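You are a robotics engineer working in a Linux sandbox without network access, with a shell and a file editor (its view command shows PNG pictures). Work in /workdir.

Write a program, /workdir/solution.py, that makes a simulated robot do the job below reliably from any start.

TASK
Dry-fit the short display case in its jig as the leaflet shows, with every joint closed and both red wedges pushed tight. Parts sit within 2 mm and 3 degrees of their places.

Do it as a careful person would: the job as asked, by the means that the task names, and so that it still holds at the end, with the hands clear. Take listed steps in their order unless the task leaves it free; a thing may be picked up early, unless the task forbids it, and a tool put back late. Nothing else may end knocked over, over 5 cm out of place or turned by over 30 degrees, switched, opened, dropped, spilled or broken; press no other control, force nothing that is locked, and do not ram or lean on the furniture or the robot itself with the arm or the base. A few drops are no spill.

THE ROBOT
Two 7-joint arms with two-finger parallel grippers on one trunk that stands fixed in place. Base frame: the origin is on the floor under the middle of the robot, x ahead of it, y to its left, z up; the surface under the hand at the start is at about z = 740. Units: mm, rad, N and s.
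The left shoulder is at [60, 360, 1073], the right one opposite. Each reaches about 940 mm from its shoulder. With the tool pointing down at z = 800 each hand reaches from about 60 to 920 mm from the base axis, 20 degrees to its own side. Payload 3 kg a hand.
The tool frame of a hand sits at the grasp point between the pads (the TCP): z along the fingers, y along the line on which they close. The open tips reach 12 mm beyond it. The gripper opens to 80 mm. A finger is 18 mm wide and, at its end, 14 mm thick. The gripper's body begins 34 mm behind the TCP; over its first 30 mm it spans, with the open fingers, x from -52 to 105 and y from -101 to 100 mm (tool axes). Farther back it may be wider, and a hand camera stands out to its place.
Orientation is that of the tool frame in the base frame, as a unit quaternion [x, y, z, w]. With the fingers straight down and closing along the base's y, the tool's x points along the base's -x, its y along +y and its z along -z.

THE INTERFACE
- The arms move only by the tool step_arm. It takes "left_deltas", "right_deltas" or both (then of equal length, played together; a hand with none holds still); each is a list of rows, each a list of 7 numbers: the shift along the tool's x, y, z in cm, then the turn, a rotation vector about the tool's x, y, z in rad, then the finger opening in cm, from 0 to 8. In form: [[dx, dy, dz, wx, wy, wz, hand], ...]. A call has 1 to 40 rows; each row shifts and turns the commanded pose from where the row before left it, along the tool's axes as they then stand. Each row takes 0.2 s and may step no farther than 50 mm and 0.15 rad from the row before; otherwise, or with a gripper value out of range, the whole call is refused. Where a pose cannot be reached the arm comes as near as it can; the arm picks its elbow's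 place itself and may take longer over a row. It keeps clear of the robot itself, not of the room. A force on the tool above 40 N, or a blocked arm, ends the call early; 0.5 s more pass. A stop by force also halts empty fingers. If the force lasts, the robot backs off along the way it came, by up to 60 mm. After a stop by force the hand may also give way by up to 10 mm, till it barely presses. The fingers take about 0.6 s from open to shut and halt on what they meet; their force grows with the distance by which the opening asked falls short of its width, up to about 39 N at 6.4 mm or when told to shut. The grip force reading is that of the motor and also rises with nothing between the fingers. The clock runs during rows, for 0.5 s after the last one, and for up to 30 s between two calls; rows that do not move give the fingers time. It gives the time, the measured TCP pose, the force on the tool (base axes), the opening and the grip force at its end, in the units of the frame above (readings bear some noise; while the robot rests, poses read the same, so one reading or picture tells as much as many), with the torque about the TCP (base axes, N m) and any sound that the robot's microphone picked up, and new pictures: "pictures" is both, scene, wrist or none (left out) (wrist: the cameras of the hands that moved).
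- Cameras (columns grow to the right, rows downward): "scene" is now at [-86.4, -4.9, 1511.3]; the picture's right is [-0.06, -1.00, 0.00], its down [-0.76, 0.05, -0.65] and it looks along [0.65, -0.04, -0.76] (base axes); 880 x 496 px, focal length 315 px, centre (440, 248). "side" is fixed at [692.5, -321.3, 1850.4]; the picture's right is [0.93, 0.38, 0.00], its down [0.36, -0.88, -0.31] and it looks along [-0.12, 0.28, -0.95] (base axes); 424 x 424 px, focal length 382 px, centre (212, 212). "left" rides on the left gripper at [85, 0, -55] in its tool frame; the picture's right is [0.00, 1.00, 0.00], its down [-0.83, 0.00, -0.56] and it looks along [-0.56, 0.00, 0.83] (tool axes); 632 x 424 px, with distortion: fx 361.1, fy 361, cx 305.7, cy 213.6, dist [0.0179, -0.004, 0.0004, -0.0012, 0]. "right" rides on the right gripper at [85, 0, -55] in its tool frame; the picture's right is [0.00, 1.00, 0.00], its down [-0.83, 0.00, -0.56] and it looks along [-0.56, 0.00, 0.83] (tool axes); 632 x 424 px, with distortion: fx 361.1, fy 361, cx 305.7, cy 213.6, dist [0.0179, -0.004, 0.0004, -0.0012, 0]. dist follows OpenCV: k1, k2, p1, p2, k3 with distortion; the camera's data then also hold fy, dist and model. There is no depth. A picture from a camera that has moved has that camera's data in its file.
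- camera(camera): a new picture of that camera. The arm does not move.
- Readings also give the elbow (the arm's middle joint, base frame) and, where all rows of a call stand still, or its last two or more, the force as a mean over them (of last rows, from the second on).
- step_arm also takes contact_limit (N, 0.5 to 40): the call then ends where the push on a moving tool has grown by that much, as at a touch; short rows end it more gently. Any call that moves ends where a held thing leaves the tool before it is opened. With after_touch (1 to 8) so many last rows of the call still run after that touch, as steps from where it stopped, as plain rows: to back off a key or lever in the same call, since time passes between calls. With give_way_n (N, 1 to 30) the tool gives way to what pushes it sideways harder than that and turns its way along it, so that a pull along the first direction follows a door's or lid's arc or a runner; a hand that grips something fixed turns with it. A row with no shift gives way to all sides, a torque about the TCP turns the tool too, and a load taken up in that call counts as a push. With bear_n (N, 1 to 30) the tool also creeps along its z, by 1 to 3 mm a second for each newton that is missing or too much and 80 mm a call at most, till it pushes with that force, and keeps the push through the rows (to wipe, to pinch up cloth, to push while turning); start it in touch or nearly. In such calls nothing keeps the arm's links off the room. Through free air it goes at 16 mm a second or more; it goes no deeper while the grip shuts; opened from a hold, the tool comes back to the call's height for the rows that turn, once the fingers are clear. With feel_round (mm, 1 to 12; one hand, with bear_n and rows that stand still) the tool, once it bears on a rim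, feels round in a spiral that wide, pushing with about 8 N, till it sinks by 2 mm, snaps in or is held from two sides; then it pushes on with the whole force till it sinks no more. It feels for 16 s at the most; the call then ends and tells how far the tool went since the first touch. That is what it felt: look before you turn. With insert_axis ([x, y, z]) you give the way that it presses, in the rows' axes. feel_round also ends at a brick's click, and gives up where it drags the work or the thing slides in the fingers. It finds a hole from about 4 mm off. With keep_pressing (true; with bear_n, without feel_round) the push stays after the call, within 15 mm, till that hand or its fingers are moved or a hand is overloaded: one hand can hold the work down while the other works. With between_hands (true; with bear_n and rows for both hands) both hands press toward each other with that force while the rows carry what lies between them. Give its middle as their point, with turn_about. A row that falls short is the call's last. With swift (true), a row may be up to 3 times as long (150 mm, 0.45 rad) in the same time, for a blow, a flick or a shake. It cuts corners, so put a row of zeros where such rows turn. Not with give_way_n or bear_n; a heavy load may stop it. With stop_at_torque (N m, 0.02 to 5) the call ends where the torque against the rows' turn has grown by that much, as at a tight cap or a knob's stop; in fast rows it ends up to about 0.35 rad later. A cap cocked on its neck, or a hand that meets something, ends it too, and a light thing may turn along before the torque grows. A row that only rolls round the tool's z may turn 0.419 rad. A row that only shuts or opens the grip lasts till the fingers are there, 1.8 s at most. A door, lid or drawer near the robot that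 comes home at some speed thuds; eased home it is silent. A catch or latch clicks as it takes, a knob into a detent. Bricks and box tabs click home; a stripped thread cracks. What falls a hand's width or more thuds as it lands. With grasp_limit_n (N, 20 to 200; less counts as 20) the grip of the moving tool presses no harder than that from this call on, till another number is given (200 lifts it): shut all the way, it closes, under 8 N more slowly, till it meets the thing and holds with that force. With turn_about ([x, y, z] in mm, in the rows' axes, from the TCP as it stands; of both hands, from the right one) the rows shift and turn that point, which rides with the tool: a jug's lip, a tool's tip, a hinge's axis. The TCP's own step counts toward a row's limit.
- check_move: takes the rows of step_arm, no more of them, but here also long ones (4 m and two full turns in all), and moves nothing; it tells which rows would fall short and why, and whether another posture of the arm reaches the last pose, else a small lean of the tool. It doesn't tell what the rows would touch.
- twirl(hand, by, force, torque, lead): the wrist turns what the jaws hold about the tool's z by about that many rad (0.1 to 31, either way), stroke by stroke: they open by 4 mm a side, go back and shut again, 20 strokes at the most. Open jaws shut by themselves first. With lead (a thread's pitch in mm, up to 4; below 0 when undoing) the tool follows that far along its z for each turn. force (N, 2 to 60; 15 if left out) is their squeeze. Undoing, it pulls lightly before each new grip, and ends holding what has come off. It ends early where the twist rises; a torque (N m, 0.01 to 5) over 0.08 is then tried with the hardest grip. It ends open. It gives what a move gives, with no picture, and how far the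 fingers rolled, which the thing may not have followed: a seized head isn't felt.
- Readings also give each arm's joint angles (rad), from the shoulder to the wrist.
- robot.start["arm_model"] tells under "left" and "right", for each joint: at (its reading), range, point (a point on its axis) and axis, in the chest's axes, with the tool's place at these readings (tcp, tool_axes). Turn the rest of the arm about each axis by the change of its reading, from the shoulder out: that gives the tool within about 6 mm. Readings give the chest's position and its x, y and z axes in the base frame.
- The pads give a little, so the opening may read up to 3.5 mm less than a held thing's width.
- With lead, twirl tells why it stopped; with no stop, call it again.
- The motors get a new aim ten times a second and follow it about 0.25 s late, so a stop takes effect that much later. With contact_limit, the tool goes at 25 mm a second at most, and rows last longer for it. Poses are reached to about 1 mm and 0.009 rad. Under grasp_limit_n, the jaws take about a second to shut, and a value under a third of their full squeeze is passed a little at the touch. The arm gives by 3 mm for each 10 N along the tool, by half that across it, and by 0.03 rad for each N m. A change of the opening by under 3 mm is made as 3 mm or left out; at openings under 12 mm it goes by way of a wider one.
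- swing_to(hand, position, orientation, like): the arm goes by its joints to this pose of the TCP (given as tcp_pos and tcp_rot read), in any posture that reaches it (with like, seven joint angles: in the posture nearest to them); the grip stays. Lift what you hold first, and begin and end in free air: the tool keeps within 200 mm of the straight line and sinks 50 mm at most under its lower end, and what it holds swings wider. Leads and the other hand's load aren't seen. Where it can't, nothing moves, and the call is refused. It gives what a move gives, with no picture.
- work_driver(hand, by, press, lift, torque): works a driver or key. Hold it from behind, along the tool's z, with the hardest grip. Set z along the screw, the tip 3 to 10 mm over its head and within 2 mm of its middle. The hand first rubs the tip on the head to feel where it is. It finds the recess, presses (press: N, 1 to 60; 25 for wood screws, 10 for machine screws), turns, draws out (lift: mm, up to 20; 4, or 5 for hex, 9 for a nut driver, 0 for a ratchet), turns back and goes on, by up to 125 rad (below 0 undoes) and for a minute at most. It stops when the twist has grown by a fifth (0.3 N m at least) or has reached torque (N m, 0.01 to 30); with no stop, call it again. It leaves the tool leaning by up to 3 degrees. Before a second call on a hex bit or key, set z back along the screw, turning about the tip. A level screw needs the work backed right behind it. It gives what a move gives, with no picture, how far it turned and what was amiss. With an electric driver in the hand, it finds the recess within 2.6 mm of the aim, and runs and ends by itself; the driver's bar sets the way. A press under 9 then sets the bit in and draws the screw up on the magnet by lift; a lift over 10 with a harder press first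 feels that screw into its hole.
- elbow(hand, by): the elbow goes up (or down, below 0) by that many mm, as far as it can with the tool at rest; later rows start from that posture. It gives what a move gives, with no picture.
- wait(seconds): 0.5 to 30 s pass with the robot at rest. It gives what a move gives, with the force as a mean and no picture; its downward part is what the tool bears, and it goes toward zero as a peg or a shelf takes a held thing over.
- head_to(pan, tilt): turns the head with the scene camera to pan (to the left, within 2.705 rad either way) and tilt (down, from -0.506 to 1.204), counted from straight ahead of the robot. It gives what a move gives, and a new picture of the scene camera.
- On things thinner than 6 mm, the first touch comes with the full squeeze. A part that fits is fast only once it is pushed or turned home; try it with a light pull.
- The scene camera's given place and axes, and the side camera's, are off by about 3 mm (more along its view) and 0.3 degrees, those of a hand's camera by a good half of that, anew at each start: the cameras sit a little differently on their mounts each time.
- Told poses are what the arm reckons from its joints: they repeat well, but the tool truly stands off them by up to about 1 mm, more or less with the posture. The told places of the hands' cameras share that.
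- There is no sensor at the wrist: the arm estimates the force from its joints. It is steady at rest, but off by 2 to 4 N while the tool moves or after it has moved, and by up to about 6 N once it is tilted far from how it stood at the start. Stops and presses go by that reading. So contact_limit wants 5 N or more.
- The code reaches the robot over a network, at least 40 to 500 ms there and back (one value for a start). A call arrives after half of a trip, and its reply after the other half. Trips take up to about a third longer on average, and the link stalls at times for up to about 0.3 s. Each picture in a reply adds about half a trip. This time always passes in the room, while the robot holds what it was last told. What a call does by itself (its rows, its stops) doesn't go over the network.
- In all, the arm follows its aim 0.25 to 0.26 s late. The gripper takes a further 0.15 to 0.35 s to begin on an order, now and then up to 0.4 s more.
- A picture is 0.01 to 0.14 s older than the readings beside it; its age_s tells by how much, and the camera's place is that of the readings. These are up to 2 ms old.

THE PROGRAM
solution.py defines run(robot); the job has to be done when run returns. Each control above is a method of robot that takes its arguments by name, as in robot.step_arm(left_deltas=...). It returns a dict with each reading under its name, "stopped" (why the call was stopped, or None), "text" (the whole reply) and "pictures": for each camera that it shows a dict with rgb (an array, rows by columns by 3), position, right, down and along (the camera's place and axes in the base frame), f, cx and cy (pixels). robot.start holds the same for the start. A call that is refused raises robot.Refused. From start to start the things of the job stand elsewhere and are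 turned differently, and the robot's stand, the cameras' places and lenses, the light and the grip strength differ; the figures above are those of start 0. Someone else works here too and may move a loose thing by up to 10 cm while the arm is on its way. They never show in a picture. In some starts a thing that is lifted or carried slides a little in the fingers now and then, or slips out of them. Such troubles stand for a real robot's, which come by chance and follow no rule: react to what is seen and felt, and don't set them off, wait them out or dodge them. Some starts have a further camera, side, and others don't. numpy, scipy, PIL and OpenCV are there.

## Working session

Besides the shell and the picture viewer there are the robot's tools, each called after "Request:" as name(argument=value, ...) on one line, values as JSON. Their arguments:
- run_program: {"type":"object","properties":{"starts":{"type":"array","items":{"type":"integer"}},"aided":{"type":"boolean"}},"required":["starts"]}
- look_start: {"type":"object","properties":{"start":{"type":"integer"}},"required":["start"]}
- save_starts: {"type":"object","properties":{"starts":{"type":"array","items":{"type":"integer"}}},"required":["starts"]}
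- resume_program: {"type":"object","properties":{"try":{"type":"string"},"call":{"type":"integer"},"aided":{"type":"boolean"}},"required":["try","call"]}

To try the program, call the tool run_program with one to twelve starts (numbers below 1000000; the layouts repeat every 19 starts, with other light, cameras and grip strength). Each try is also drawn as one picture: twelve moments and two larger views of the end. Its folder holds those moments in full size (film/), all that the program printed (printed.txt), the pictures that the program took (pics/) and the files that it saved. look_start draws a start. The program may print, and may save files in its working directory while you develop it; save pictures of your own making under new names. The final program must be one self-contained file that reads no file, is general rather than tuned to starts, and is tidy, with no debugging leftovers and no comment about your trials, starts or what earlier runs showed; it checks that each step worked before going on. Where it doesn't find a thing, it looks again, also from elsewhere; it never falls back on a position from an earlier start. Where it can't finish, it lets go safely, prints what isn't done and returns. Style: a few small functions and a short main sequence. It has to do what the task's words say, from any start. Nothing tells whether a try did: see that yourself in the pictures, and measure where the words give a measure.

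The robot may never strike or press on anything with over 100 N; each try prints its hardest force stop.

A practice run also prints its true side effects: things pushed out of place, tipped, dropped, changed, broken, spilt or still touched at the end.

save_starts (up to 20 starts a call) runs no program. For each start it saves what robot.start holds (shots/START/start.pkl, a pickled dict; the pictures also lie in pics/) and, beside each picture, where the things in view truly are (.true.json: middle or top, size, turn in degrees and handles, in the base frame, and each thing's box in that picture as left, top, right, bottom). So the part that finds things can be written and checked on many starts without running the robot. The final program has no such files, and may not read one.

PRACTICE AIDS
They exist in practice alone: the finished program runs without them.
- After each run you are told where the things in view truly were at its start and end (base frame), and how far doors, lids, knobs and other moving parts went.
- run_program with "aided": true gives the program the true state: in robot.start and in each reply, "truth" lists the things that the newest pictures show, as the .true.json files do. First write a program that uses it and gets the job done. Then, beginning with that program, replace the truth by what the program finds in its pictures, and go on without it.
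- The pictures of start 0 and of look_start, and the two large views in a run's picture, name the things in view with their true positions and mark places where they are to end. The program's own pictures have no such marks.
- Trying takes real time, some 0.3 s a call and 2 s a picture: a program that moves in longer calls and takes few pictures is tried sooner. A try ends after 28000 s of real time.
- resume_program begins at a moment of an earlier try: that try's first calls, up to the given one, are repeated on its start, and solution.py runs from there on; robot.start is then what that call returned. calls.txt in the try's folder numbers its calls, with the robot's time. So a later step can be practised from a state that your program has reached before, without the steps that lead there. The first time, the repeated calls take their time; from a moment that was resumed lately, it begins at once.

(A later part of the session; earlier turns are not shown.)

```bash
cd /workdir; cat src/c_find.py src/c_hunt.py
```

```text
# ---------------------------------------------------------------- finding things

TABLE = 740.0
NEAR_RIGHT, FAR_LEFT = np.array([280, -650]), np.array([1080, 850])
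BENCH = box(-165, 420, -600, 600, -40, -12)
CELL = 2.0
SEATED, LEVEL, ASKEW = spread(3, 0.5, 0.005, 0.02), spread(6, 0.7, 0.004, 0.1), spread(6, 6, 0.15, 0.1)

# A tint is red over green, green over blue and brightness, against the table's grey, with their leeways.
CHERRY = (0.47, 0.38, 0.13), (0.13, 0.15, 0.45)
WALNUT = (0.30, 0.19, -0.37), (0.13, 0.14, 0.45)
MAPLE = (0.09, 0.17, 0.65), (0.11, 0.11, 0.3)
RED = (0.96, 0.29, -0.26), (0.3, 0.25, 0.6)
GREY = (0.05, 0.10, 0.25), (0.12, 0.14, 0.6)
WHITE = (0.02, 0.03, 0.65), (0.12, 0.14, 0.42)

# The top face looked for: its tint and size, its height over the thing's foot, and that foot's over the table.
Look = namedtuple("Look", "count tint size top foot")
LOOKS = {
    "jig": Look(1, GREY, (116, 282), 6, 12),
    "side": Look(2, CHERRY, (320, 16), 52, 0),
    "end": Look(2, CHERRY, (160, 16), 52, 0),
    "board": Look(6, WALNUT, (139, 47), 5.2, 16),
    "wedge": Look(2, RED, (80, 40), 24, 0),
    "divider": Look(7, MAPLE, (139, 6), 39.8, 9),
}


def tints(view):
    red, green, blue = cv2.split(np.log(view.image.clip(2) / view.mount.grey))
    return cv2.merge([red - green, green - blue, (red + green + blue) / 3])


def tinted(view, tint):
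    """For each pixel, from 0 to 1: how well it has this tint."""
    wanted, leeway = np.float32(tint)
    return 1 / (1 + (((tints(view) - wanted) / leeway) ** 2).sum(-1) ** 2)


def level_map(views, tint, corner):
    """How well a level plane over the table has a tint in the views, with rows along x and columns along y."""
    shape = tuple(int(length / CELL) for length in FAR_LEFT - NEAR_RIGHT)
    total, count = np.zeros((2, *shape), np.float32)
    for view in views:
        warp = view.lens @ (inv(view.camera()) @ pose(*corner))[:3, [1, 0, 3]] * [CELL, CELL, 1]
        like, shown = (cv2.warpPerspective(np.float32(image), warp, shape[::-1], flags=cv2.WARP_INVERSE_MAP | 1)
                       for image in (tinted(view, tint), view.free))
        depth = np.add.outer(warp[2, 1] * np.arange(shape[0]), warp[2, 0] * np.arange(shape[1])) + warp[2, 2]
        weight = shown * (depth > 50) * (300 / depth.clip(50)) ** 3
        total += weight * like
        count += weight
    return total / np.maximum(count, 1e-6)


def template(size, yaw):
    """Weights that sum to one over a turned rectangle and to minus one over a rim round it."""
    half = np.ceil((norm(size) / 2 + 14) / CELL)
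    x, y = np.mgrid[-half:half + 1, -half:half + 1] * CELL
    gap = np.maximum(abs(x * np.cos(yaw) + y * np.sin(yaw)) - size[0] / 2,
                     abs(y * np.cos(yaw) - x * np.sin(yaw)) - size[1] / 2)
    top, rim = gap < 0, (gap > 2) & (gap < 12)
    return np.float32(top / top.sum() - rim / rim.sum())


def candidates(views, look):
    """Poses at which such a thing seems to stand in its usual way, the likeliest first."""
    corner = np.r_[NEAR_RIGHT, TABLE + look.foot + look.top]
    like = level_map(views, look.tint, corner)
    yaws = np.radians(np.arange(-90, 90, 3))
    scores = np.array([cv2.filter2D(like, -1, template(look.size, yaw), borderType=cv2.BORDER_CONSTANT)
                       for yaw in yaws])
    best = scores.max(0)
    peaks = np.argwhere((best >= cv2.dilate(best, np.ones((15, 15)))) & (best > 0.2))
    for row, column in sorted(peaks, key=lambda peak: -best[tuple(peak)])[:look.count + 12]:
        yield pose(*corner + [CELL * row, CELL * column, -look.top], yaws[scores[:, row, column].argmax()])


def clearest(views, body, count):
    """The views that show the most of a body, in the most detail."""
    def worth(view):
        local = apply(view.placed(body), body.shape.points)
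        return (view.shows(view.project(local)) / local[:, 2].clip(50) ** 2).sum()

    return sorted(views, key=worth, reverse=True)[:count]


def best_fit(views, body, poses, others, slack=LEVEL):
    """Fit a body to the views from each of these poses and keep the best, the first if in doubt; gives its support."""
    results, others = [], [other for other in others if other is not body] + [body]
    for body.pose in poses:
        loose = [copy(view) for view in views]
        fit(loose, [body], others, {body: slack, **{view: spread(0.3, 0.3, 0.0005, 0.0005) for view in loose}},
            (7, 5, 4, 3, 2, 2))
        hits = matches(loose, body, others)
        results.append(((support(hits) - 0.3) * len(hits) - 2 * bool(results), support(hits), body.pose))
    _, score, body.pose = max(results, key=lambda result: result[0])
    return score


def nudges(sizes):
    """Small moves of a thing, once and twice these sizes along and about each of its axes."""
    return [np.eye(4)] + [from_twist(step * times) for step in np.diag(sizes) if step.any() for times in (-1, 1, -2, 2)]


def track(views, body, others, slack=LEVEL, sizes=(4, 2, 0, 0, 0, 0.04)):
    """Fit a body to the views from round where it is thought to be; gives its support."""
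    for _ in range(2):
        score = best_fit(views, body, [body.pose @ nudge for nudge in nudges(sizes)], others, slack)
        if score > 0.8:
            break
    return score


def overlap(body, other):
    """Whether a body's middle line runs through another body."""
    core = body.shape.middle + np.outer([-0.3, 0, 0.3], (body.shape.high - body.shape.low) * [1, 0, 0])
    return clearance(apply(body.pose, core), other.solids()).min() < 1


def find(views, kind, known):
    """The things of a kind that stand in their usual way, apart from the known bodies."""
    found, turns = [], (0,) if kind in REVERSIBLE else (0, np.pi)
    for at in candidates(views, LOOKS[kind]):
        body = Body(kind, at)
        near = clearest(views, body, 4)
        for shifts in ([(0, 0)], product((0, -5, 5), repeat=2)):
            if len(found) < LOOKS[kind].count and not any(overlap(Body(kind, at), other) for other in known + found):
                poses = [at @ pose(x, y, 0, turn) for (x, y), turn in product(shifts, turns)]
                score = best_fit(near, body, poses, known + found)
                if score > (0.85 if len(poses) <= 2 else 0.72) and not any(overlap(body, other) for other in found):
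                    found.append(body)
                if score < 0.3 or body in found:
                    break
    return found


def rack_under(parts):
    """The rack in which these parts lie, side by side."""
    yaw = np.median([wrap(2 * yaw_of(part.pose)) / 2 for part in parts])
    return Body(parts[0].kind + " rack", pose(*np.mean([part.pose[:2, 3] for part in parts], 0), TABLE, yaw))


def calibrate(views, jig):
    """Find how the cameras sit on the hands, and the jig's exact place, from many views of the jig."""
    jig.pose = pose(*jig.pose[:2, 3], TABLE + 12, yaw_of(jig.pose))
    locked = []
    for view in views:
        seen = Body("jig", jig.pose)
        if track([view], seen, [], spread(5, 5, 0.005, 0.005), (4, 4, 0, 0, 0, 0)) > 0.5:
            view.pose = jig.pose @ inv(seen.pose) @ view.pose
            locked.append(view)
    slack = {jig: spread(5, 0.3, 0.0005, 0.03), **{view.mount: spread(2, 2, 0.004, 0.004) for view in locked},
             **{view: spread(0.4, 0.4, 0.0007, 0.0007) for view in locked}}
    fit(locked, [jig], [jig], slack, (3, 3, 3, 2, 2, 2), {view: view.told for view in locked})
    log("calibrated", len(locked), show(jig.pose), [round(support(matches([view], jig, [jig])), 2) for view in views[-6:]])


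def find_leaflet(views, jig):
    """The leaflet's pose behind the jig: white inside its foot and flanks, and not white outside."""
    corners = SHAPES["leaflet"].solids[0]
    foot, up = (corners[0] + corners[4]) / 2, corners[3] - corners[0]
    border = ([(0, y, 0.02, 0) for y in np.linspace(-200, 200, 15)]
              + [(rise, 210 * side, 0, -6 * side) for rise in np.linspace(0.05, 0.65, 10) for side in (-1, 1)])
    pairs = np.array([[foot + (rise + sign * rise_in) * up + [0, y + sign * y_in, 0] for sign in (1, -1)]
                      for rise, y, rise_in, y_in in border])
    trials = [jig.pose @ pose(x, y, TABLE - jig.pose[2, 3], yaw) for x in range(110, 400, 6)
              for y in range(-150, 151, 6) for yaw in np.radians(range(-12, 13, 3))]
    points = np.array([apply(trial, pairs) for trial in trials], np.float32)
    score = 0
    for view in views:
        pixels = view.project(apply(np.float32(inv(view.camera())), points))
        white = view.sample(pixels, np.where(view.free, tinted(view, WHITE), np.nan))
        score += np.nansum(white[:, :, 0, 0] - white[:, :, 1, 0], 1)
    return Body("leaflet", trials[np.argmax(score)])


# ---------------------------------------------------------------- finding a part that has fallen

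TINT_BINS, TINT_LOW, TINT_STEP = (64, 64, 14), np.array([-0.4, -0.5, -2.2]), np.array([0.03, 0.025, 0.25])

# The stages of the random search: its stride, its rounds, the trials for each pose and the poses kept.
STAGES = (12, 1, 1, 1000), (12, 10, 2, 300), (6, 10, 4, 100), (3, 12, 10, 30), (1.5, 12, 20, 30)


def cast(origins, rays, solids):
    """For each ray: the number of the first face that it meets, counted through all solids, and how far along."""
    faces, lengths = np.full(len(rays), -1), np.full(len(rays), 1e4, np.float32)
    for number, (normals, offsets) in enumerate(zip(*map(np.float32, planes(solids)))):
        closing = normals @ rays.T + 1e-9
        crossing = (offsets[:, None] - normals @ origins.T) / closing
        entries = np.where(closing < 0, crossing, 0)
        entry = entries.max(0)
        met = (entry < np.where(closing > 0, crossing, np.inf).min(0)) & (entry < lengths)
        faces[met], lengths[met] = 6 * number + entries[:, met].argmax(0), entry[met]
    return faces, lengths


def scenery(known):
    """The solids of the table and the known bodies, and a name for the stuff of each; the last is for all else."""
    solids = [apply(known[0].pose, BENCH)] + [solid for body in known for solid in body.solids()]
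    stuffs = [f"jig {number}" if body.kind == "jig" else body.kind
              for body in known for number in range(len(body.shape.solids))]
    return np.array(solids), ["table", *stuffs, "beyond"]


class Study:
    """A view at half its size, with the faces and stuffs that it should show."""

    def __init__(self, view, known):
        solids, stuffs = scenery(known)
        self.view, self.free, camera = view, view.free[::2, ::2], np.float32(view.camera())
        rows, columns = 2 * np.indices(self.free.shape)
        rays = np.c_[columns.ravel(), rows.ravel(), np.ones(rows.size)] @ (camera[:3, :3] @ inv(view.lens)).T
        faces, lengths = cast(camera[None, :3, 3], np.float32(rays), solids)
        self.faces, self.heights = faces.reshape(rows.shape), (camera[2, 3] + lengths * rays[:, 2]).reshape(rows.shape)
        self.masks = {stuff: (np.array(stuffs) == stuff)[self.faces // 6] for stuff in set(stuffs)}
        bins = (cv2.pyrDown(tints(view)) - TINT_LOW) / TINT_STEP
        self.bins = np.ravel_multi_index(bins.astype(int).transpose(2, 0, 1), TINT_BINS, "clip")

    def evidence(self, kind, palette):
        """For each pixel, from -1 to 1: how much its tint speaks for one more part of this kind.

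        What stands tall may hide that part, and so never speaks against it.
        """
        own = np.mean([palette[other] for other in LOOKS if LOOKS[other].tint is LOOKS[kind].tint], 0)[self.bins]
        usual = 1e-4 + np.max([ndimage.binary_dilation(mask, iterations=2) * palette[stuff][self.bins]
                               for stuff, mask in self.masks.items()], 0)
        return self.free * (own / (own + 6 * usual) - (self.heights < TABLE + 27) * usual / (usual + 6 * own))

    def stray_edges(self):
        """The edges that no known thing accounts for, as vectors at twice their angle."""
        image = np.log(self.view.image.clip(0) + 25)
        edges = -((cv2.Sobel(image, -1, 1, 0) + 1j * cv2.Sobel(image, -1, 0, 1)) ** 2).sum(-1)
        edges /= abs(edges) + 0.4
        plain = ndimage.maximum_filter(self.faces, 3) == ndimage.minimum_filter(self.faces, 3)
        plain &= self.free & ~self.masks["beyond"] & ~self.masks["leaflet"]
        return cv2.pyrDown(np.dstack([edges.real, edges.imag])) * plain[..., None]


def palette_of(views, known):
    """How often each stuff has each tint."""
    counts = defaultdict(lambda: np.zeros(TINT_BINS))
    for study in (Study(view, known) for view in views):
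        for stuff, mask in study.masks.items():
            np.add.at(counts[stuff].reshape(-1), study.bins[ndimage.binary_erosion(mask & study.free, iterations=2)], 1)
    return defaultdict(lambda: np.zeros(np.prod(TINT_BINS)), {
        stuff: ndimage.gaussian_filter(count / max(count.sum(), 1), (0.8, 0.8, 1.2)).ravel()
        for stuff, count in counts.items()})


def blurred(layers, width):
    """Evidence and edges, blurred; the wood's grain is taken out of the edges."""
    near, wide = (cv2.GaussianBlur(layers, (0, 0), sigma) for sigma in (width, 2 * width + 2))
    return np.dstack([near[..., 0], (near - wide)[..., 1:] * 5 * (width + 1)])


def lattice(half, stride):
    """Weights of a span's two ends for points along it: the ends themselves, and others well within."""
    first = min((stride + 2) / half / 4, 0.25)
    shares = np.r_[0, np.linspace(first, 1 - first, max(int(half / (stride / 2 + 3)), 2)), 1]
    return np.float32(np.c_[1 - shares, shares])


def merit(view, layers, half, stride, places, turns):
    """How well boxes of this half size cover the evidence in a view with their near faces, and follow its edges."""
    camera, total = np.float32(inv(view.camera())), 0
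    middles, axes = apply(camera, np.float32(places)), camera[:3, :3] @ np.float32(turns)
    axes *= -np.sign(middles[:, None] @ axes) * half
    for facing, across in enumerate(([1, 2], [0, 2], [0, 1])):
        corners = (middles + axes[..., facing])[:, None] + QUADRANTS @ axes[..., across].swapaxes(1, 2)
        pixels, (u, v) = np.float32(view.project(corners) / 2), (lattice(length, stride) for length in half[across])
        values = cv2.remap(layers, np.kron(u, v) @ pixels, None, cv2.INTER_LINEAR).reshape(-1, len(u), len(v), 3)
        a, b, c, d = pixels.view(np.complex64)[..., 0].T
        areas = abs((np.c_[c - a, d - b, c - a, d - b] * np.c_[b - a, b - a, d - c, d - c].conj()).imag)
        score = (areas @ np.kron(u[1:-1], v[1:-1]).T * values[:, 1:-1, 1:-1, 0].reshape(len(places), -1)).mean(1)
        for border, span in zip((values[:, 0], values[:, -1], values[:, :, 0], values[:, :, -1]),
                                (b - a, d - c, c - a, d - b)):
            score += (span ** 2 / (abs(span) + 1) * (border[:, 1:-1].mean(1) @ [0, 1, -1j])).real
        total += score * (corners[..., 2].min(1) > 30) * ((corners[:, 0] * axes[..., facing]).sum(1) < 0)
    return total


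def scattered(half, known, areas, random, count=16000):
    """Random places and turns of a box that lies on the things in these areas, half of them flat."""
    angles = random.uniform(-1, 1, (count, 3)) * [np.pi, 0.5, np.pi]
    angles[::2, :2] = (angles[::2, :2] / QUARTER).round() * QUARTER
    turns = Rotation.from_euler("xyz", angles).as_matrix()
    places = np.c_[random.uniform(*random.choice(areas, count).swapaxes(0, 1)), np.full(count, TABLE + 100)]
    depths = cast(places, np.tile([0.0, 0, -1], (count, 1)), scenery(known)[0])[1]
    places[:, 2] += abs(turns[:, 2]) @ half - depths.clip(0, 100)
    return places, turns


def hunt(views, kind, known, palette, areas):
    """A few poses of its middle in which a part, however it lies, best bears out the views: a random search."""
    half, random = np.float32(SHAPES[kind].high - SHAPES[kind].low) / 2, np.random.default_rng()
    layers = [np.float32(np.dstack([study.evidence(kind, palette), study.stray_edges()]))
              for study in (Study(view, known) for view in views)]
    places, turns = scattered(half, known, areas, random)
    radii = half[[[1, 2], [0, 2], [0, 1]]].max(1)
    for stride, rounds, trials, kept in STAGES:
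        fields, count = [blurred(layer, stride / 3) for layer in layers], len(places)
        for _ in range(rounds):
            steps = stride * random.normal(size=(trials * count, 6)) * random.lognormal(-0.7, 1, (trials * count, 1))
            steps[random.uniform(size=steps.shape) < 0.5] = steps[:count] = 0
            places, turns = np.tile(places, (trials, 1)), np.tile(turns, (trials, 1, 1))
            places += (turns @ steps[:, :3, None])[..., 0]
            turns = turns @ Rotation.from_rotvec(steps[:, 3:] / radii).as_matrix()
            scores = sum(merit(view, field, half, stride, places, turns) for view, field in zip(views, fields))
            scores[places[:, 2] - abs(turns[:, 2]) @ half < TABLE - 4] = -np.inf
            best = scores.reshape(trials, count).argmax(0) * count + np.arange(count)
            places, turns, scores = places[best], turns[best], scores[best]
        best = np.argsort(-scores)[:kept]
        places, turns = places[best], turns[best]
    log("  hunted", kind, places[0], round(scores.max()))
    poses = []
    for place, turn in zip(places, turns):
        if all(norm(place - at[:3, 3]) + 25 * norm(abs(turn.T @ at[:3, :3]) - np.eye(3)) > 6 for at in poses):
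            poses.append(from_twist(np.r_[place, Rotation.from_matrix(turn).as_rotvec()]))
    return poses[:3]


def find_fallen(views, kind, known, palette, middle):
    """A part that lies about where its middle has this pose; None if the views do not bear one out."""
    foot = pose(*-SHAPES[kind].middle)
    body = Body(kind, middle @ foot)
    near, others, score = clearest(views, body, 7), [other for other in known if "rack" not in other.kind], 0
    poses = hunt(near, kind, known, palette, [middle[:2, 3] + [[-100], [100]]])
    poses += [poses[0] @ pose(x) for x in (-5, 5)]
    flips = [np.eye(4), pose(yaw=np.pi), pose(pitch=np.pi), pose(roll=np.pi)][:FLIPS[kind]]
    poses = [at @ flip for at, flip in product(poses, flips)]
    for _ in range(6):
        last, score = score, best_fit(near[:5], body, [at @ foot for at in poses], others, ASKEW)
        if score < last + 0.01 or score > 0.93:
            break
        poses = [body.pose @ inv(foot) @ change for change in flips + nudges((5, 4, 4, 0.2, 0.05, 0.05))[1:]]
    if FLIPS[kind] < 4 and body.pose[2, 2] < 0:
        body.pose = body.pose @ inv(foot) @ pose(pitch=np.pi) @ foot
    log("  fallen", kind, show(body.pose), round(score, 2))
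    return body if score > 0.65 and not any(overlap(body, other) for other in others) else None
```

```bash
cd /workdir; cat src/d_hand.py src/e_plan.py
```

```text
# ---------------------------------------------------------------- the hands

DOWN = np.diag([-1.0, 1.0, -1.0, 1.0])
TIP, FLANGE = 12.5, 207


def tool_pose(x, y, z, yaw=0.0, pitch=0.0):
    """Fingers down; with yaw 0 the camera is on the robot's side, and pitch makes it look steeper."""
    return pose(x, y, z, yaw, pitch) @ DOWN


def raised(at, height):
    return pose(z=height) @ at


@lru_cache(None)
def gripper(opening):
    """The gripper's body and fingers in the tool frame."""
    return Shape([box(-52, 105, -101, 101, -110, -34), *finger_solids(opening)], 5)


class Hand:
    def __init__(self, robot, name):
        self.robot, self.name = robot, name
        self.side = 1 if name == "left" else -1
        self.shoulder = np.add(robot.start["chest position"], robot.start["arm_model"][name]["point"][0])
        self.drift, self.opening, self.load = np.eye(4), 80.0, None
        self.read(robot.start)
        self.posture = self.joints
        self.aim = self.told.copy()
        self.mount = Mount(inv(self.told) @ camera_pose(robot.start["pictures"][name]))

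    def read(self, reply):
        turn = Rotation.from_quat(reply[self.name + "_tcp_rot"]).as_rotvec()
        self.told = from_twist(np.r_[reply[self.name + "_tcp_pos"], turn])
        self.width = reply[self.name + "_gripper_width"]
        self.force = np.array(reply[self.name + "_wrist_force"])
        self.joints = [float(angle) for angle in reply[self.name + "_joint angles"]]
        self.reply = reply

    def where(self):
        """The tool's pose, with the drift between the arm's reckoning and the jig taken out."""
        return inv(self.drift) @ self.told

    def bearing(self, at):
        return np.arctan2(*(at[:3, 3] - self.shoulder)[1::-1])

    def roll(self, at):
        """How far the wrist's last joint is from the middle of its range with the tool at this pose."""
        return wrap(yaw_of(at) - self.bearing(at) + self.side * np.pi / 4)

    def spare(self, at):
        """How much farther the arm could stretch with the tool at this pose."""
        flange = at[:3, 3] - FLANGE * at[:3, 2] - self.shoulder
        along = flange @ at[:3, 2]
        return 719 - np.hypot(norm(flange - along * at[:3, 2]) - 88, along)

    def drawn_in(self, at):
        """This pose, or one nearer to the shoulder if it is hard to reach."""
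        while self.spare(at) < 12:
            at = pose(*(self.shoulder - at[:3, 3])[:2] * 0.01) @ at
        return at

    def path(self, start, goal, step):
        """Poses that lead from one to another, with the wrist rolling the way that its range allows."""
        turn = self.roll(goal) + self.bearing(goal) - self.roll(start) - self.bearing(start)
        tilt = to_twist(inv(pose(yaw=turn) @ start) @ goal)[3:]
        shift = goal[:3, 3] - start[:3, 3]
        count = int(np.ceil(max(norm(shift) / step, (abs(turn) + norm(tilt)) / min(0.14, step / 60), 1)))
        for share in np.arange(1, count + 1) / count:
            at = pose(yaw=share * turn) @ start @ from_twist(np.r_[0, 0, 0, share * tilt])
            at[:3, 3] = start[:3, 3] + share * shift
            yield at

    def row(self, at):
        """The row that takes the aim to this pose, in the whole tenths of a mm that the robot keeps."""
        twist = to_twist(inv(self.aim) @ at)
        twist = np.r_[twist[:3].round(1), twist[3:].round(4)]
        self.aim = self.aim @ from_twist(twist)
        return [*map(float, (twist * [0.1, 0.1, 0.1, 1, 1, 1]).round(4)), self.opening / 10]

    def move(self, *goals, step=35.0, rest=0, **options):
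        """Go through these poses; tells whether the arm got there without a stop."""
        rows = [self.row(at) for goal in goals for at in self.path(self.aim, self.drift @ goal, step)]
        rows += [[0.0] * 6 + [self.opening / 10]] * rest
        for first in range(0, len(rows), 40):
            self.read(self.robot.step_arm(**{self.name + "_deltas": rows[first:first + 40]}, **options))
            stopped = self.reply["stopped"] or "out of reach" in self.reply["text"]
            if stopped:
                log("  STOP", (self.reply["stopped"] or " ".join(l for l in self.reply["text"].split("\n") if "reach" in l))[:110], self.force, self.told[:3, 3])
                self.aim = self.told.copy()
            if self.load and ("left the tool" in self.reply["text"] or not self.holding(self.load)):
                self.load = None
                raise Trouble(f"a part slipped out of the {self.name} hand")
            if stopped:
                return False
        return True

    def go(self, *goals, step=35.0):
        """A move through free air, after which the aim is drawn toward what the arm tells."""
        if not self.move(*goals, step=step, rest=1):
            raise Trouble(f"the {self.name} arm stopped on its way: {self.reply['stopped'] or 'out of reach'}")
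        self.aim = self.aim @ from_twist(0.25 * to_twist(inv(self.aim) @ self.told))

    def wound(self):
        """Whether the elbow has wandered far round from its first posture."""
        return abs(self.joints[2]) > 1

    def unwind(self):
        log("  unwind", self.name, np.array(self.joints))
        place = {"position": self.told[:3, 3].tolist(), "orientation": Rotation.from_matrix(self.told[:3, :3]).as_quat().tolist()}
        with suppress(self.robot.Refused):
            self.read(self.robot.swing_to(hand=self.name, like=self.posture, **place))
            self.aim = self.told.copy()
        log("  unwound", np.array(self.joints), self.told[:3, 3], self.reply["stopped"])

    def grip(self, opening):
        self.opening, self.load = float(opening), None
        self.move(rest=3)

    def holding(self, width):
        return abs(self.width - width) < 0.12 * width + 1.5

    def look(self):
        reply = self.robot.camera(camera=self.name)
        view = View(reply["pictures"][self.name], self.mount, self.width, self.told[:3, 3])
        view.pose = inv(self.drift) @ view.told
        return view

# ---------------------------------------------------------------- choosing a grasp

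# Width across the pads and the play to open with; the pads' line in the part's frame; and the choices of
# height, of place along the part, of pitch in the pads, and of tipping or twisting the part as they close.
Grip = namedtuple("Grip", "width play line heights offsets pitches tips twists")
LEANS = np.radians([0, -10, 10, -20, 20, -26, 26])
TIPS = np.radians([0, -6, 6, -12, 12, -17, 17, -22, 22])
GRIPS = {
    "side": Grip(16, 10, pose(), (43, 50), (0, -36, 36, -72, 72), LEANS[:5], TIPS, (0,)),
    "end": Grip(16, 10, pose(), (43, 50), (0, -30, 30), LEANS[:5], TIPS, (0,)),
    "board": Grip(47.6, 10, pose(), (14.3,), (-64, 64), (0,), (0,), (0,)),
    "wedge": Grip(38, 10, pose(y=2.8, yaw=-0.07), (23, 29), (0, -18, 18), np.r_[LEANS[:5], -0.52, 0.52], TIPS[:5],
                  (0, -0.25, 0.25, -0.5, 0.5)),
    "divider": Grip(5.8, 8, pose(), (34,), (0, -20, 20, -40, 40), LEANS[:5], (0,), (0,)),
}

EASY, DEAR, HOPELESS = 45, 70, 1000

# The tool's pose in a part's frame as it is held and as it is picked, the face of the part that is down,
# the width between the pads and the opening to pick it with.
Way = namedtuple("Way", "hold pick face width opening cost")
Grasp = namedtuple("Grasp", "hand part way goal cost")


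def section(kind, face):
    """The width and height of a part that lies on one of its four long faces, of which 0 is its proper foot."""
    return (GRIPS[kind].width, SHAPES[kind].high[2])[::-1 if face % 2 else 1]


def sole(kind, face):
    """The middle of that face in the part's frame, with z into the part."""
    middle = GRIPS[kind].line @ pose(z=SHAPES[kind].high[2] / 2)
    return middle @ pose(roll=face * QUARTER) @ pose(z=-section(kind, face)[1] / 2)


def uprightness(part, face=0):
    return (part.pose @ sole(part.kind, face))[2, 2]


def ways_of(grip, kind, face):
    """The ways to hold a part between the pads that a grip's choices give."""
    ways, top = [], section(kind, face)[1]
    for height, offset, pitch, tip, twist, turn in product(*grip[3:], (0, np.pi)):
        hold = grip.line @ tool_pose(offset, 0, height, turn, pitch)
        depth, slant = top - height + TIP, grip.width / 2 * abs(np.tan(tip))
        pivot = grip.line @ pose(offset, 0, top - depth / 2)
        rise = max(slant - (top - depth / 2) * (1 - np.cos(tip)), 0)
        pick = pivot @ pose(z=rise, yaw=twist, roll=tip) @ inv(pivot) @ hold
        opening = grip.width / np.cos(tip) / np.cos(twist) + depth * abs(np.tan(tip)) + 22 * abs(np.tan(twist))
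        cost = height - grip.heights[0] + 0.4 * abs(offset) + 100 * abs(pitch) + 120 * abs(tip) + 80 * abs(twist)
        if depth - slant - rise > 2.5:
            ways += [Way(pose(yaw=flip) @ hold, pick, face, grip.width, round(opening + grip.play), cost)
                     for flip in ((0, np.pi) if kind in REVERSIBLE and not face else (0,))]
    return ways


@lru_cache(None)
def holds(kind):
    """The ways to hold a part for fitting it."""
    return ways_of(GRIPS[kind], kind, 0)


@lru_cache(None)
def rescue_holds(kind, face):
    """The ways to hold a part that has fallen on this face, some of them with little play."""
    (width, top), far = section(kind, face), min(SHAPES[kind].high[0] - 7, 56)
    low = max(top - 9, 14.3)
    grip = Grip(width, 10, sole(kind, face), (low, low + 1.2, low + 6, top + 8.5),
                far * np.array([0, -0.5, 0.5, -1, 1]), LEANS, TIPS[:5], (0,))
    ways = ways_of(grip, kind, face)
    return ways + [way._replace(opening=way.opening - 6, cost=way.cost + 20) for way in ways]


def gap(shape, at, bodies, least=10.0):
    """The distance between a shape at this pose and the bodies, where it is under the least one given."""
    points = apply(at, shape.points)
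    low, high = points.min(0) - least, points.max(0) + least
    for body in bodies:
        solids = body.solids()
        if (solids.min((0, 1)) < high).all() and (solids.max((0, 1)) > low).all():
            least = min(least, clearance(points, solids).min(),
                        clearance(apply(inv(at) @ body.pose, body.shape.points[::5]), shape.solids).min())
    return least


def room(opening, at, bodies):
    """How far the gripper keeps from the bodies and the table."""
    shape = gripper(opening)
    height = apply(at, shape.solids)[..., 2].min() - TABLE + 0.6
    return gap(shape, at, bodies, min(height, 10)) if height > 0 else height


def strain(hand, at, spare):
    """A cost for working near the arm's limits, and an endless one beyond them."""
    left, roll = hand.spare(at) - spare, np.degrees(abs(hand.roll(at)))
    if left < 0 or roll > 155 or at[2, 2] > -0.65 or at[0, 3] - FLANGE * at[0, 2] < 320:
        return np.inf
    return max(30 - left, 0) + max(roll - 100, 0) / 3


def only_fingers(part, hold):
    """Whether the gripper's body keeps off a part, with the tool at this pose in the part's frame."""
    return clearance(apply(inv(hold), part.shape.points), gripper(0).solids[:1]).min() > 2


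def can_pick(part, way, others):
    """Whether the gripper has room round a part."""
    return only_fingers(part, way.hold) and room(way.opening, part.pose @ way.pick, others) > 2


def can_put(way, goal, others):
    """Whether the gripper has room to let a part go at a pose."""
    return room(round(way.width + 8), goal @ way.hold, others) > 0.5


def plan(hands, parts, ways, goal, bodies, dearest=HOPELESS):
    """The cheapest grasp that brings one of the parts to a pose, or just lifts it, if there is any."""
    options = []
    for hand, part, way in product(hands, parts, [way for way in ways if way.cost < dearest]):
        cost = way.cost + strain(hand, part.pose @ way.pick, 6)
        if cost < dearest and goal is not None:
            cost += strain(hand, goal @ way.hold, 14)
            cost += 3 * abs(yaw_of(goal @ way.hold)) + 0.01 * norm((part.pose - goal)[:2, 3])
        if cost < dearest:
            options.append(Grasp(hand, part, way, goal, cost))
    for grasp in sorted(options, key=price):
        others = [body for body in bodies if body is not grasp.part]
        if can_pick(grasp.part, grasp.way, others) and (goal is None or can_put(grasp.way, goal, others)):
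            return grasp
    return None


def price(grasp):
    return grasp.cost if grasp else HOPELESS


def half_taken(kind, way):
    """The half of a part's length, 1 or -1, to which the gripper's body keeps; 0 if it is over the middle."""
    along = apply(inv(GRIPS[kind].line) @ way.hold, gripper(0).solids[0])[:, 0]
    return int(along.min() > 0.5) - int(along.max() < -0.5)


def taking_way(kind, given):
    """The way for the other hand to take a held part by its free half, a quarter turn nearer to upright."""
    face = 1 if given.face == 2 else 0
    on_table = pose(z=TABLE) @ inv(sole(kind, face))
    return next(way for way in sorted(rescue_holds(kind, face), key=price)
                if half_taken(kind, way) == -half_taken(kind, given) and can_put(way, on_table, []))


def spots(part, face, others, area):
    """Free places to stand a part on this face within an area of the table, the least changed first."""
    def cells(points):
        return ((points[..., :2] - NEAR_RIGHT) / CELL).round().astype(np.int32).clip(0, np.array(free.shape) - 1)

    free = np.zeros(((FAR_LEFT - NEAR_RIGHT) / CELL).astype(int), np.uint8)
    cv2.fillConvexPoly(free, cv2.convexHull(cells(area)[:, ::-1].copy()), 1)
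    for solid in [solid for body in others for solid in body.solids()]:
        cv2.fillConvexPoly(free, cv2.convexHull(cells(solid)[:, ::-1].copy()), 0)
    free = ndimage.distance_transform_edt(np.pad(free[1:-1, 1:-1], 1)) * CELL > section(part.kind, face)[0] / 2 + 12
    near, found = part.pose @ sole(part.kind, face), []
    places = near[:2, 3] + np.mgrid[-500:501:25, -700:701:25].reshape(2, -1).T
    for turn in np.radians(range(-165, 181, 15)):
        middle_line = apply(pose(yaw=yaw_of(near) + turn), np.outer(np.linspace(-1, 1, 17), [part.shape.high[0], 0, 0]))
        fits = free[tuple(cells(places[:, None] + middle_line[:, :2]).T)].all(0)
        found += [(norm(place - near[:2, 3]) + 70 * abs(turn), *place, turn) for place in places[fits]]
    for _, x, y, turn in sorted(found):
        yield pose(x, y, TABLE, yaw_of(near) + turn) @ inv(sole(part.kind, face))


def removal(hands, part, suits, bodies, area):
    """A grasp that takes a part to the nearest free place that suits."""
    others = [body for body in bodies if body is not part]
    standing = [body for body in others if not body.foreseen]
    lift = plan(hands, [part], holds(part.kind), None, standing)
    if lift is None:
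        return None
    ways = [way for way in holds(part.kind) if way.cost < lift.cost + 25
            and min(strain(hand, part.pose @ way.pick, 6) for hand in hands) < np.inf and can_pick(part, way, standing)]
    for spot in spots(part, 0, others, area):
        grasp = plan(hands, [part], ways, spot, standing, lift.cost + 25)
        if grasp and suits(Body(part.kind, spot), others):
            return grasp
    return None


def rearrangement(hands, wanted, goal, bodies, area):
    """The easiest move of a loose part that helps to fetch one of the wanted parts: of itself or of one in its way."""
    ways, standing = holds(wanted[0].kind), [body for body in bodies if not body.foreseen]

    def handy(moved, others):
        return plan(hands, [moved], ways, goal, [body for body in others if not body.foreseen], EASY)

    def aside(moved, others):
        return (gap(moved.shape, moved.pose, wanted, 110) >= 110
                and plan(hands, [moved], holds(moved.kind), None, others, EASY))

    lift = price(plan(hands, wanted, ways, None, standing))
    moves = [removal(hands, part, handy, bodies, area) for part in wanted if part.kind not in REVERSIBLE]
    for part in standing if lift > EASY else ():
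        if part.kind in ("side", "end", "wedge") and not part.fitted and gap(part.shape, part.pose, wanted, 110) < 110:
            if part not in wanted and price(plan(hands, wanted, ways, None, [body for body in standing if body is not part])) < lift - 15:
                moves.append(removal(hands, part, aside, bodies, area))
    return min(moves, key=price, default=None)


def pressings(hands, part, others):
    """The hands and poses in which shut fingers can press on the top of a part, the easiest first."""
    face = max(range(4), key=lambda face: uprightness(part, face))
    top, options = part.pose @ sole(part.kind, face) @ pose(z=section(part.kind, face)[1]), []
    for along, turn, lean in product((0, -0.4, 0.4, -0.7, 0.7), np.radians(range(0, 360, 45)), (0, -0.3, 0.3, -0.6, 0.6)):
        at = top @ pose(along * part.shape.high[0], 0, 9 * abs(lean), turn, lean) @ DOWN @ pose(z=-TIP)
        options += [(strain(hand, at, 8) + 40 * abs(along) + 60 * abs(lean), hand, at) for hand in hands]
    return [(hand, at) for cost, hand, at in sorted(options, key=lambda option: option[0])
            if cost < np.inf and only_fingers(part, inv(part.pose) @ at) and room(0, at, others) > 3]


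def shifts(part, others, area):
    """Level moves along which a part meets nothing, the shortest first; a tall one only goes lengthwise."""
    width, top = section(part.kind, max(range(4), key=lambda face: uprightness(part, face)))
    headings = np.arctan2(part.pose[1, 0], part.pose[0, 0]) + np.radians(range(0, 360, 180 if top > width else 30))
    moves = [pose(8 * np.cos(heading), 8 * np.sin(heading)) for heading in headings]
    for count in range(1, 21):
        moves = [move for move in moves for at in [pose(*count * move[:3, 3]) @ raised(part.pose, 1.5)]
                 if gap(part.shape, at, others) > -1 and clearance(np.r_[at[:2, 3], TABLE - 15][None], area[None]) < 0]
        if count in (2, 4, 7, 10, 14, 20):
            yield from (count * move[:3, 3] for move in moves)


def dragging(hands, part, ways, bodies, area):
    """A hand, its pose on a part and a shift: the shortest to where one of these ways suits, or else to the most room."""
    others = [body for body in bodies if body is not part]
    presses, moves = pressings(hands, part, others), []
    for shift in shifts(part, others, area):
        moved = Body(part.kind, pose(*shift) @ part.pose)
        for hand, at in presses:
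            if all(strain(hand, on, 8) < np.inf and room(0, on, others) > 3
                   for on in (pose(*share * shift) @ at for share in (1, 0.75, 0.5, 0.25))):
                if plan(hands, [moved], ways, None, others, EASY):
                    return hand, at, shift
                moves.append((gap(moved.shape, moved.pose, others, 40), hand, at, shift))
                break
    if not moves:
        raise Trouble(f"the {part.kind} can be neither gripped nor drawn out")
    return max(moves, key=lambda move: move[0])[1:]
```

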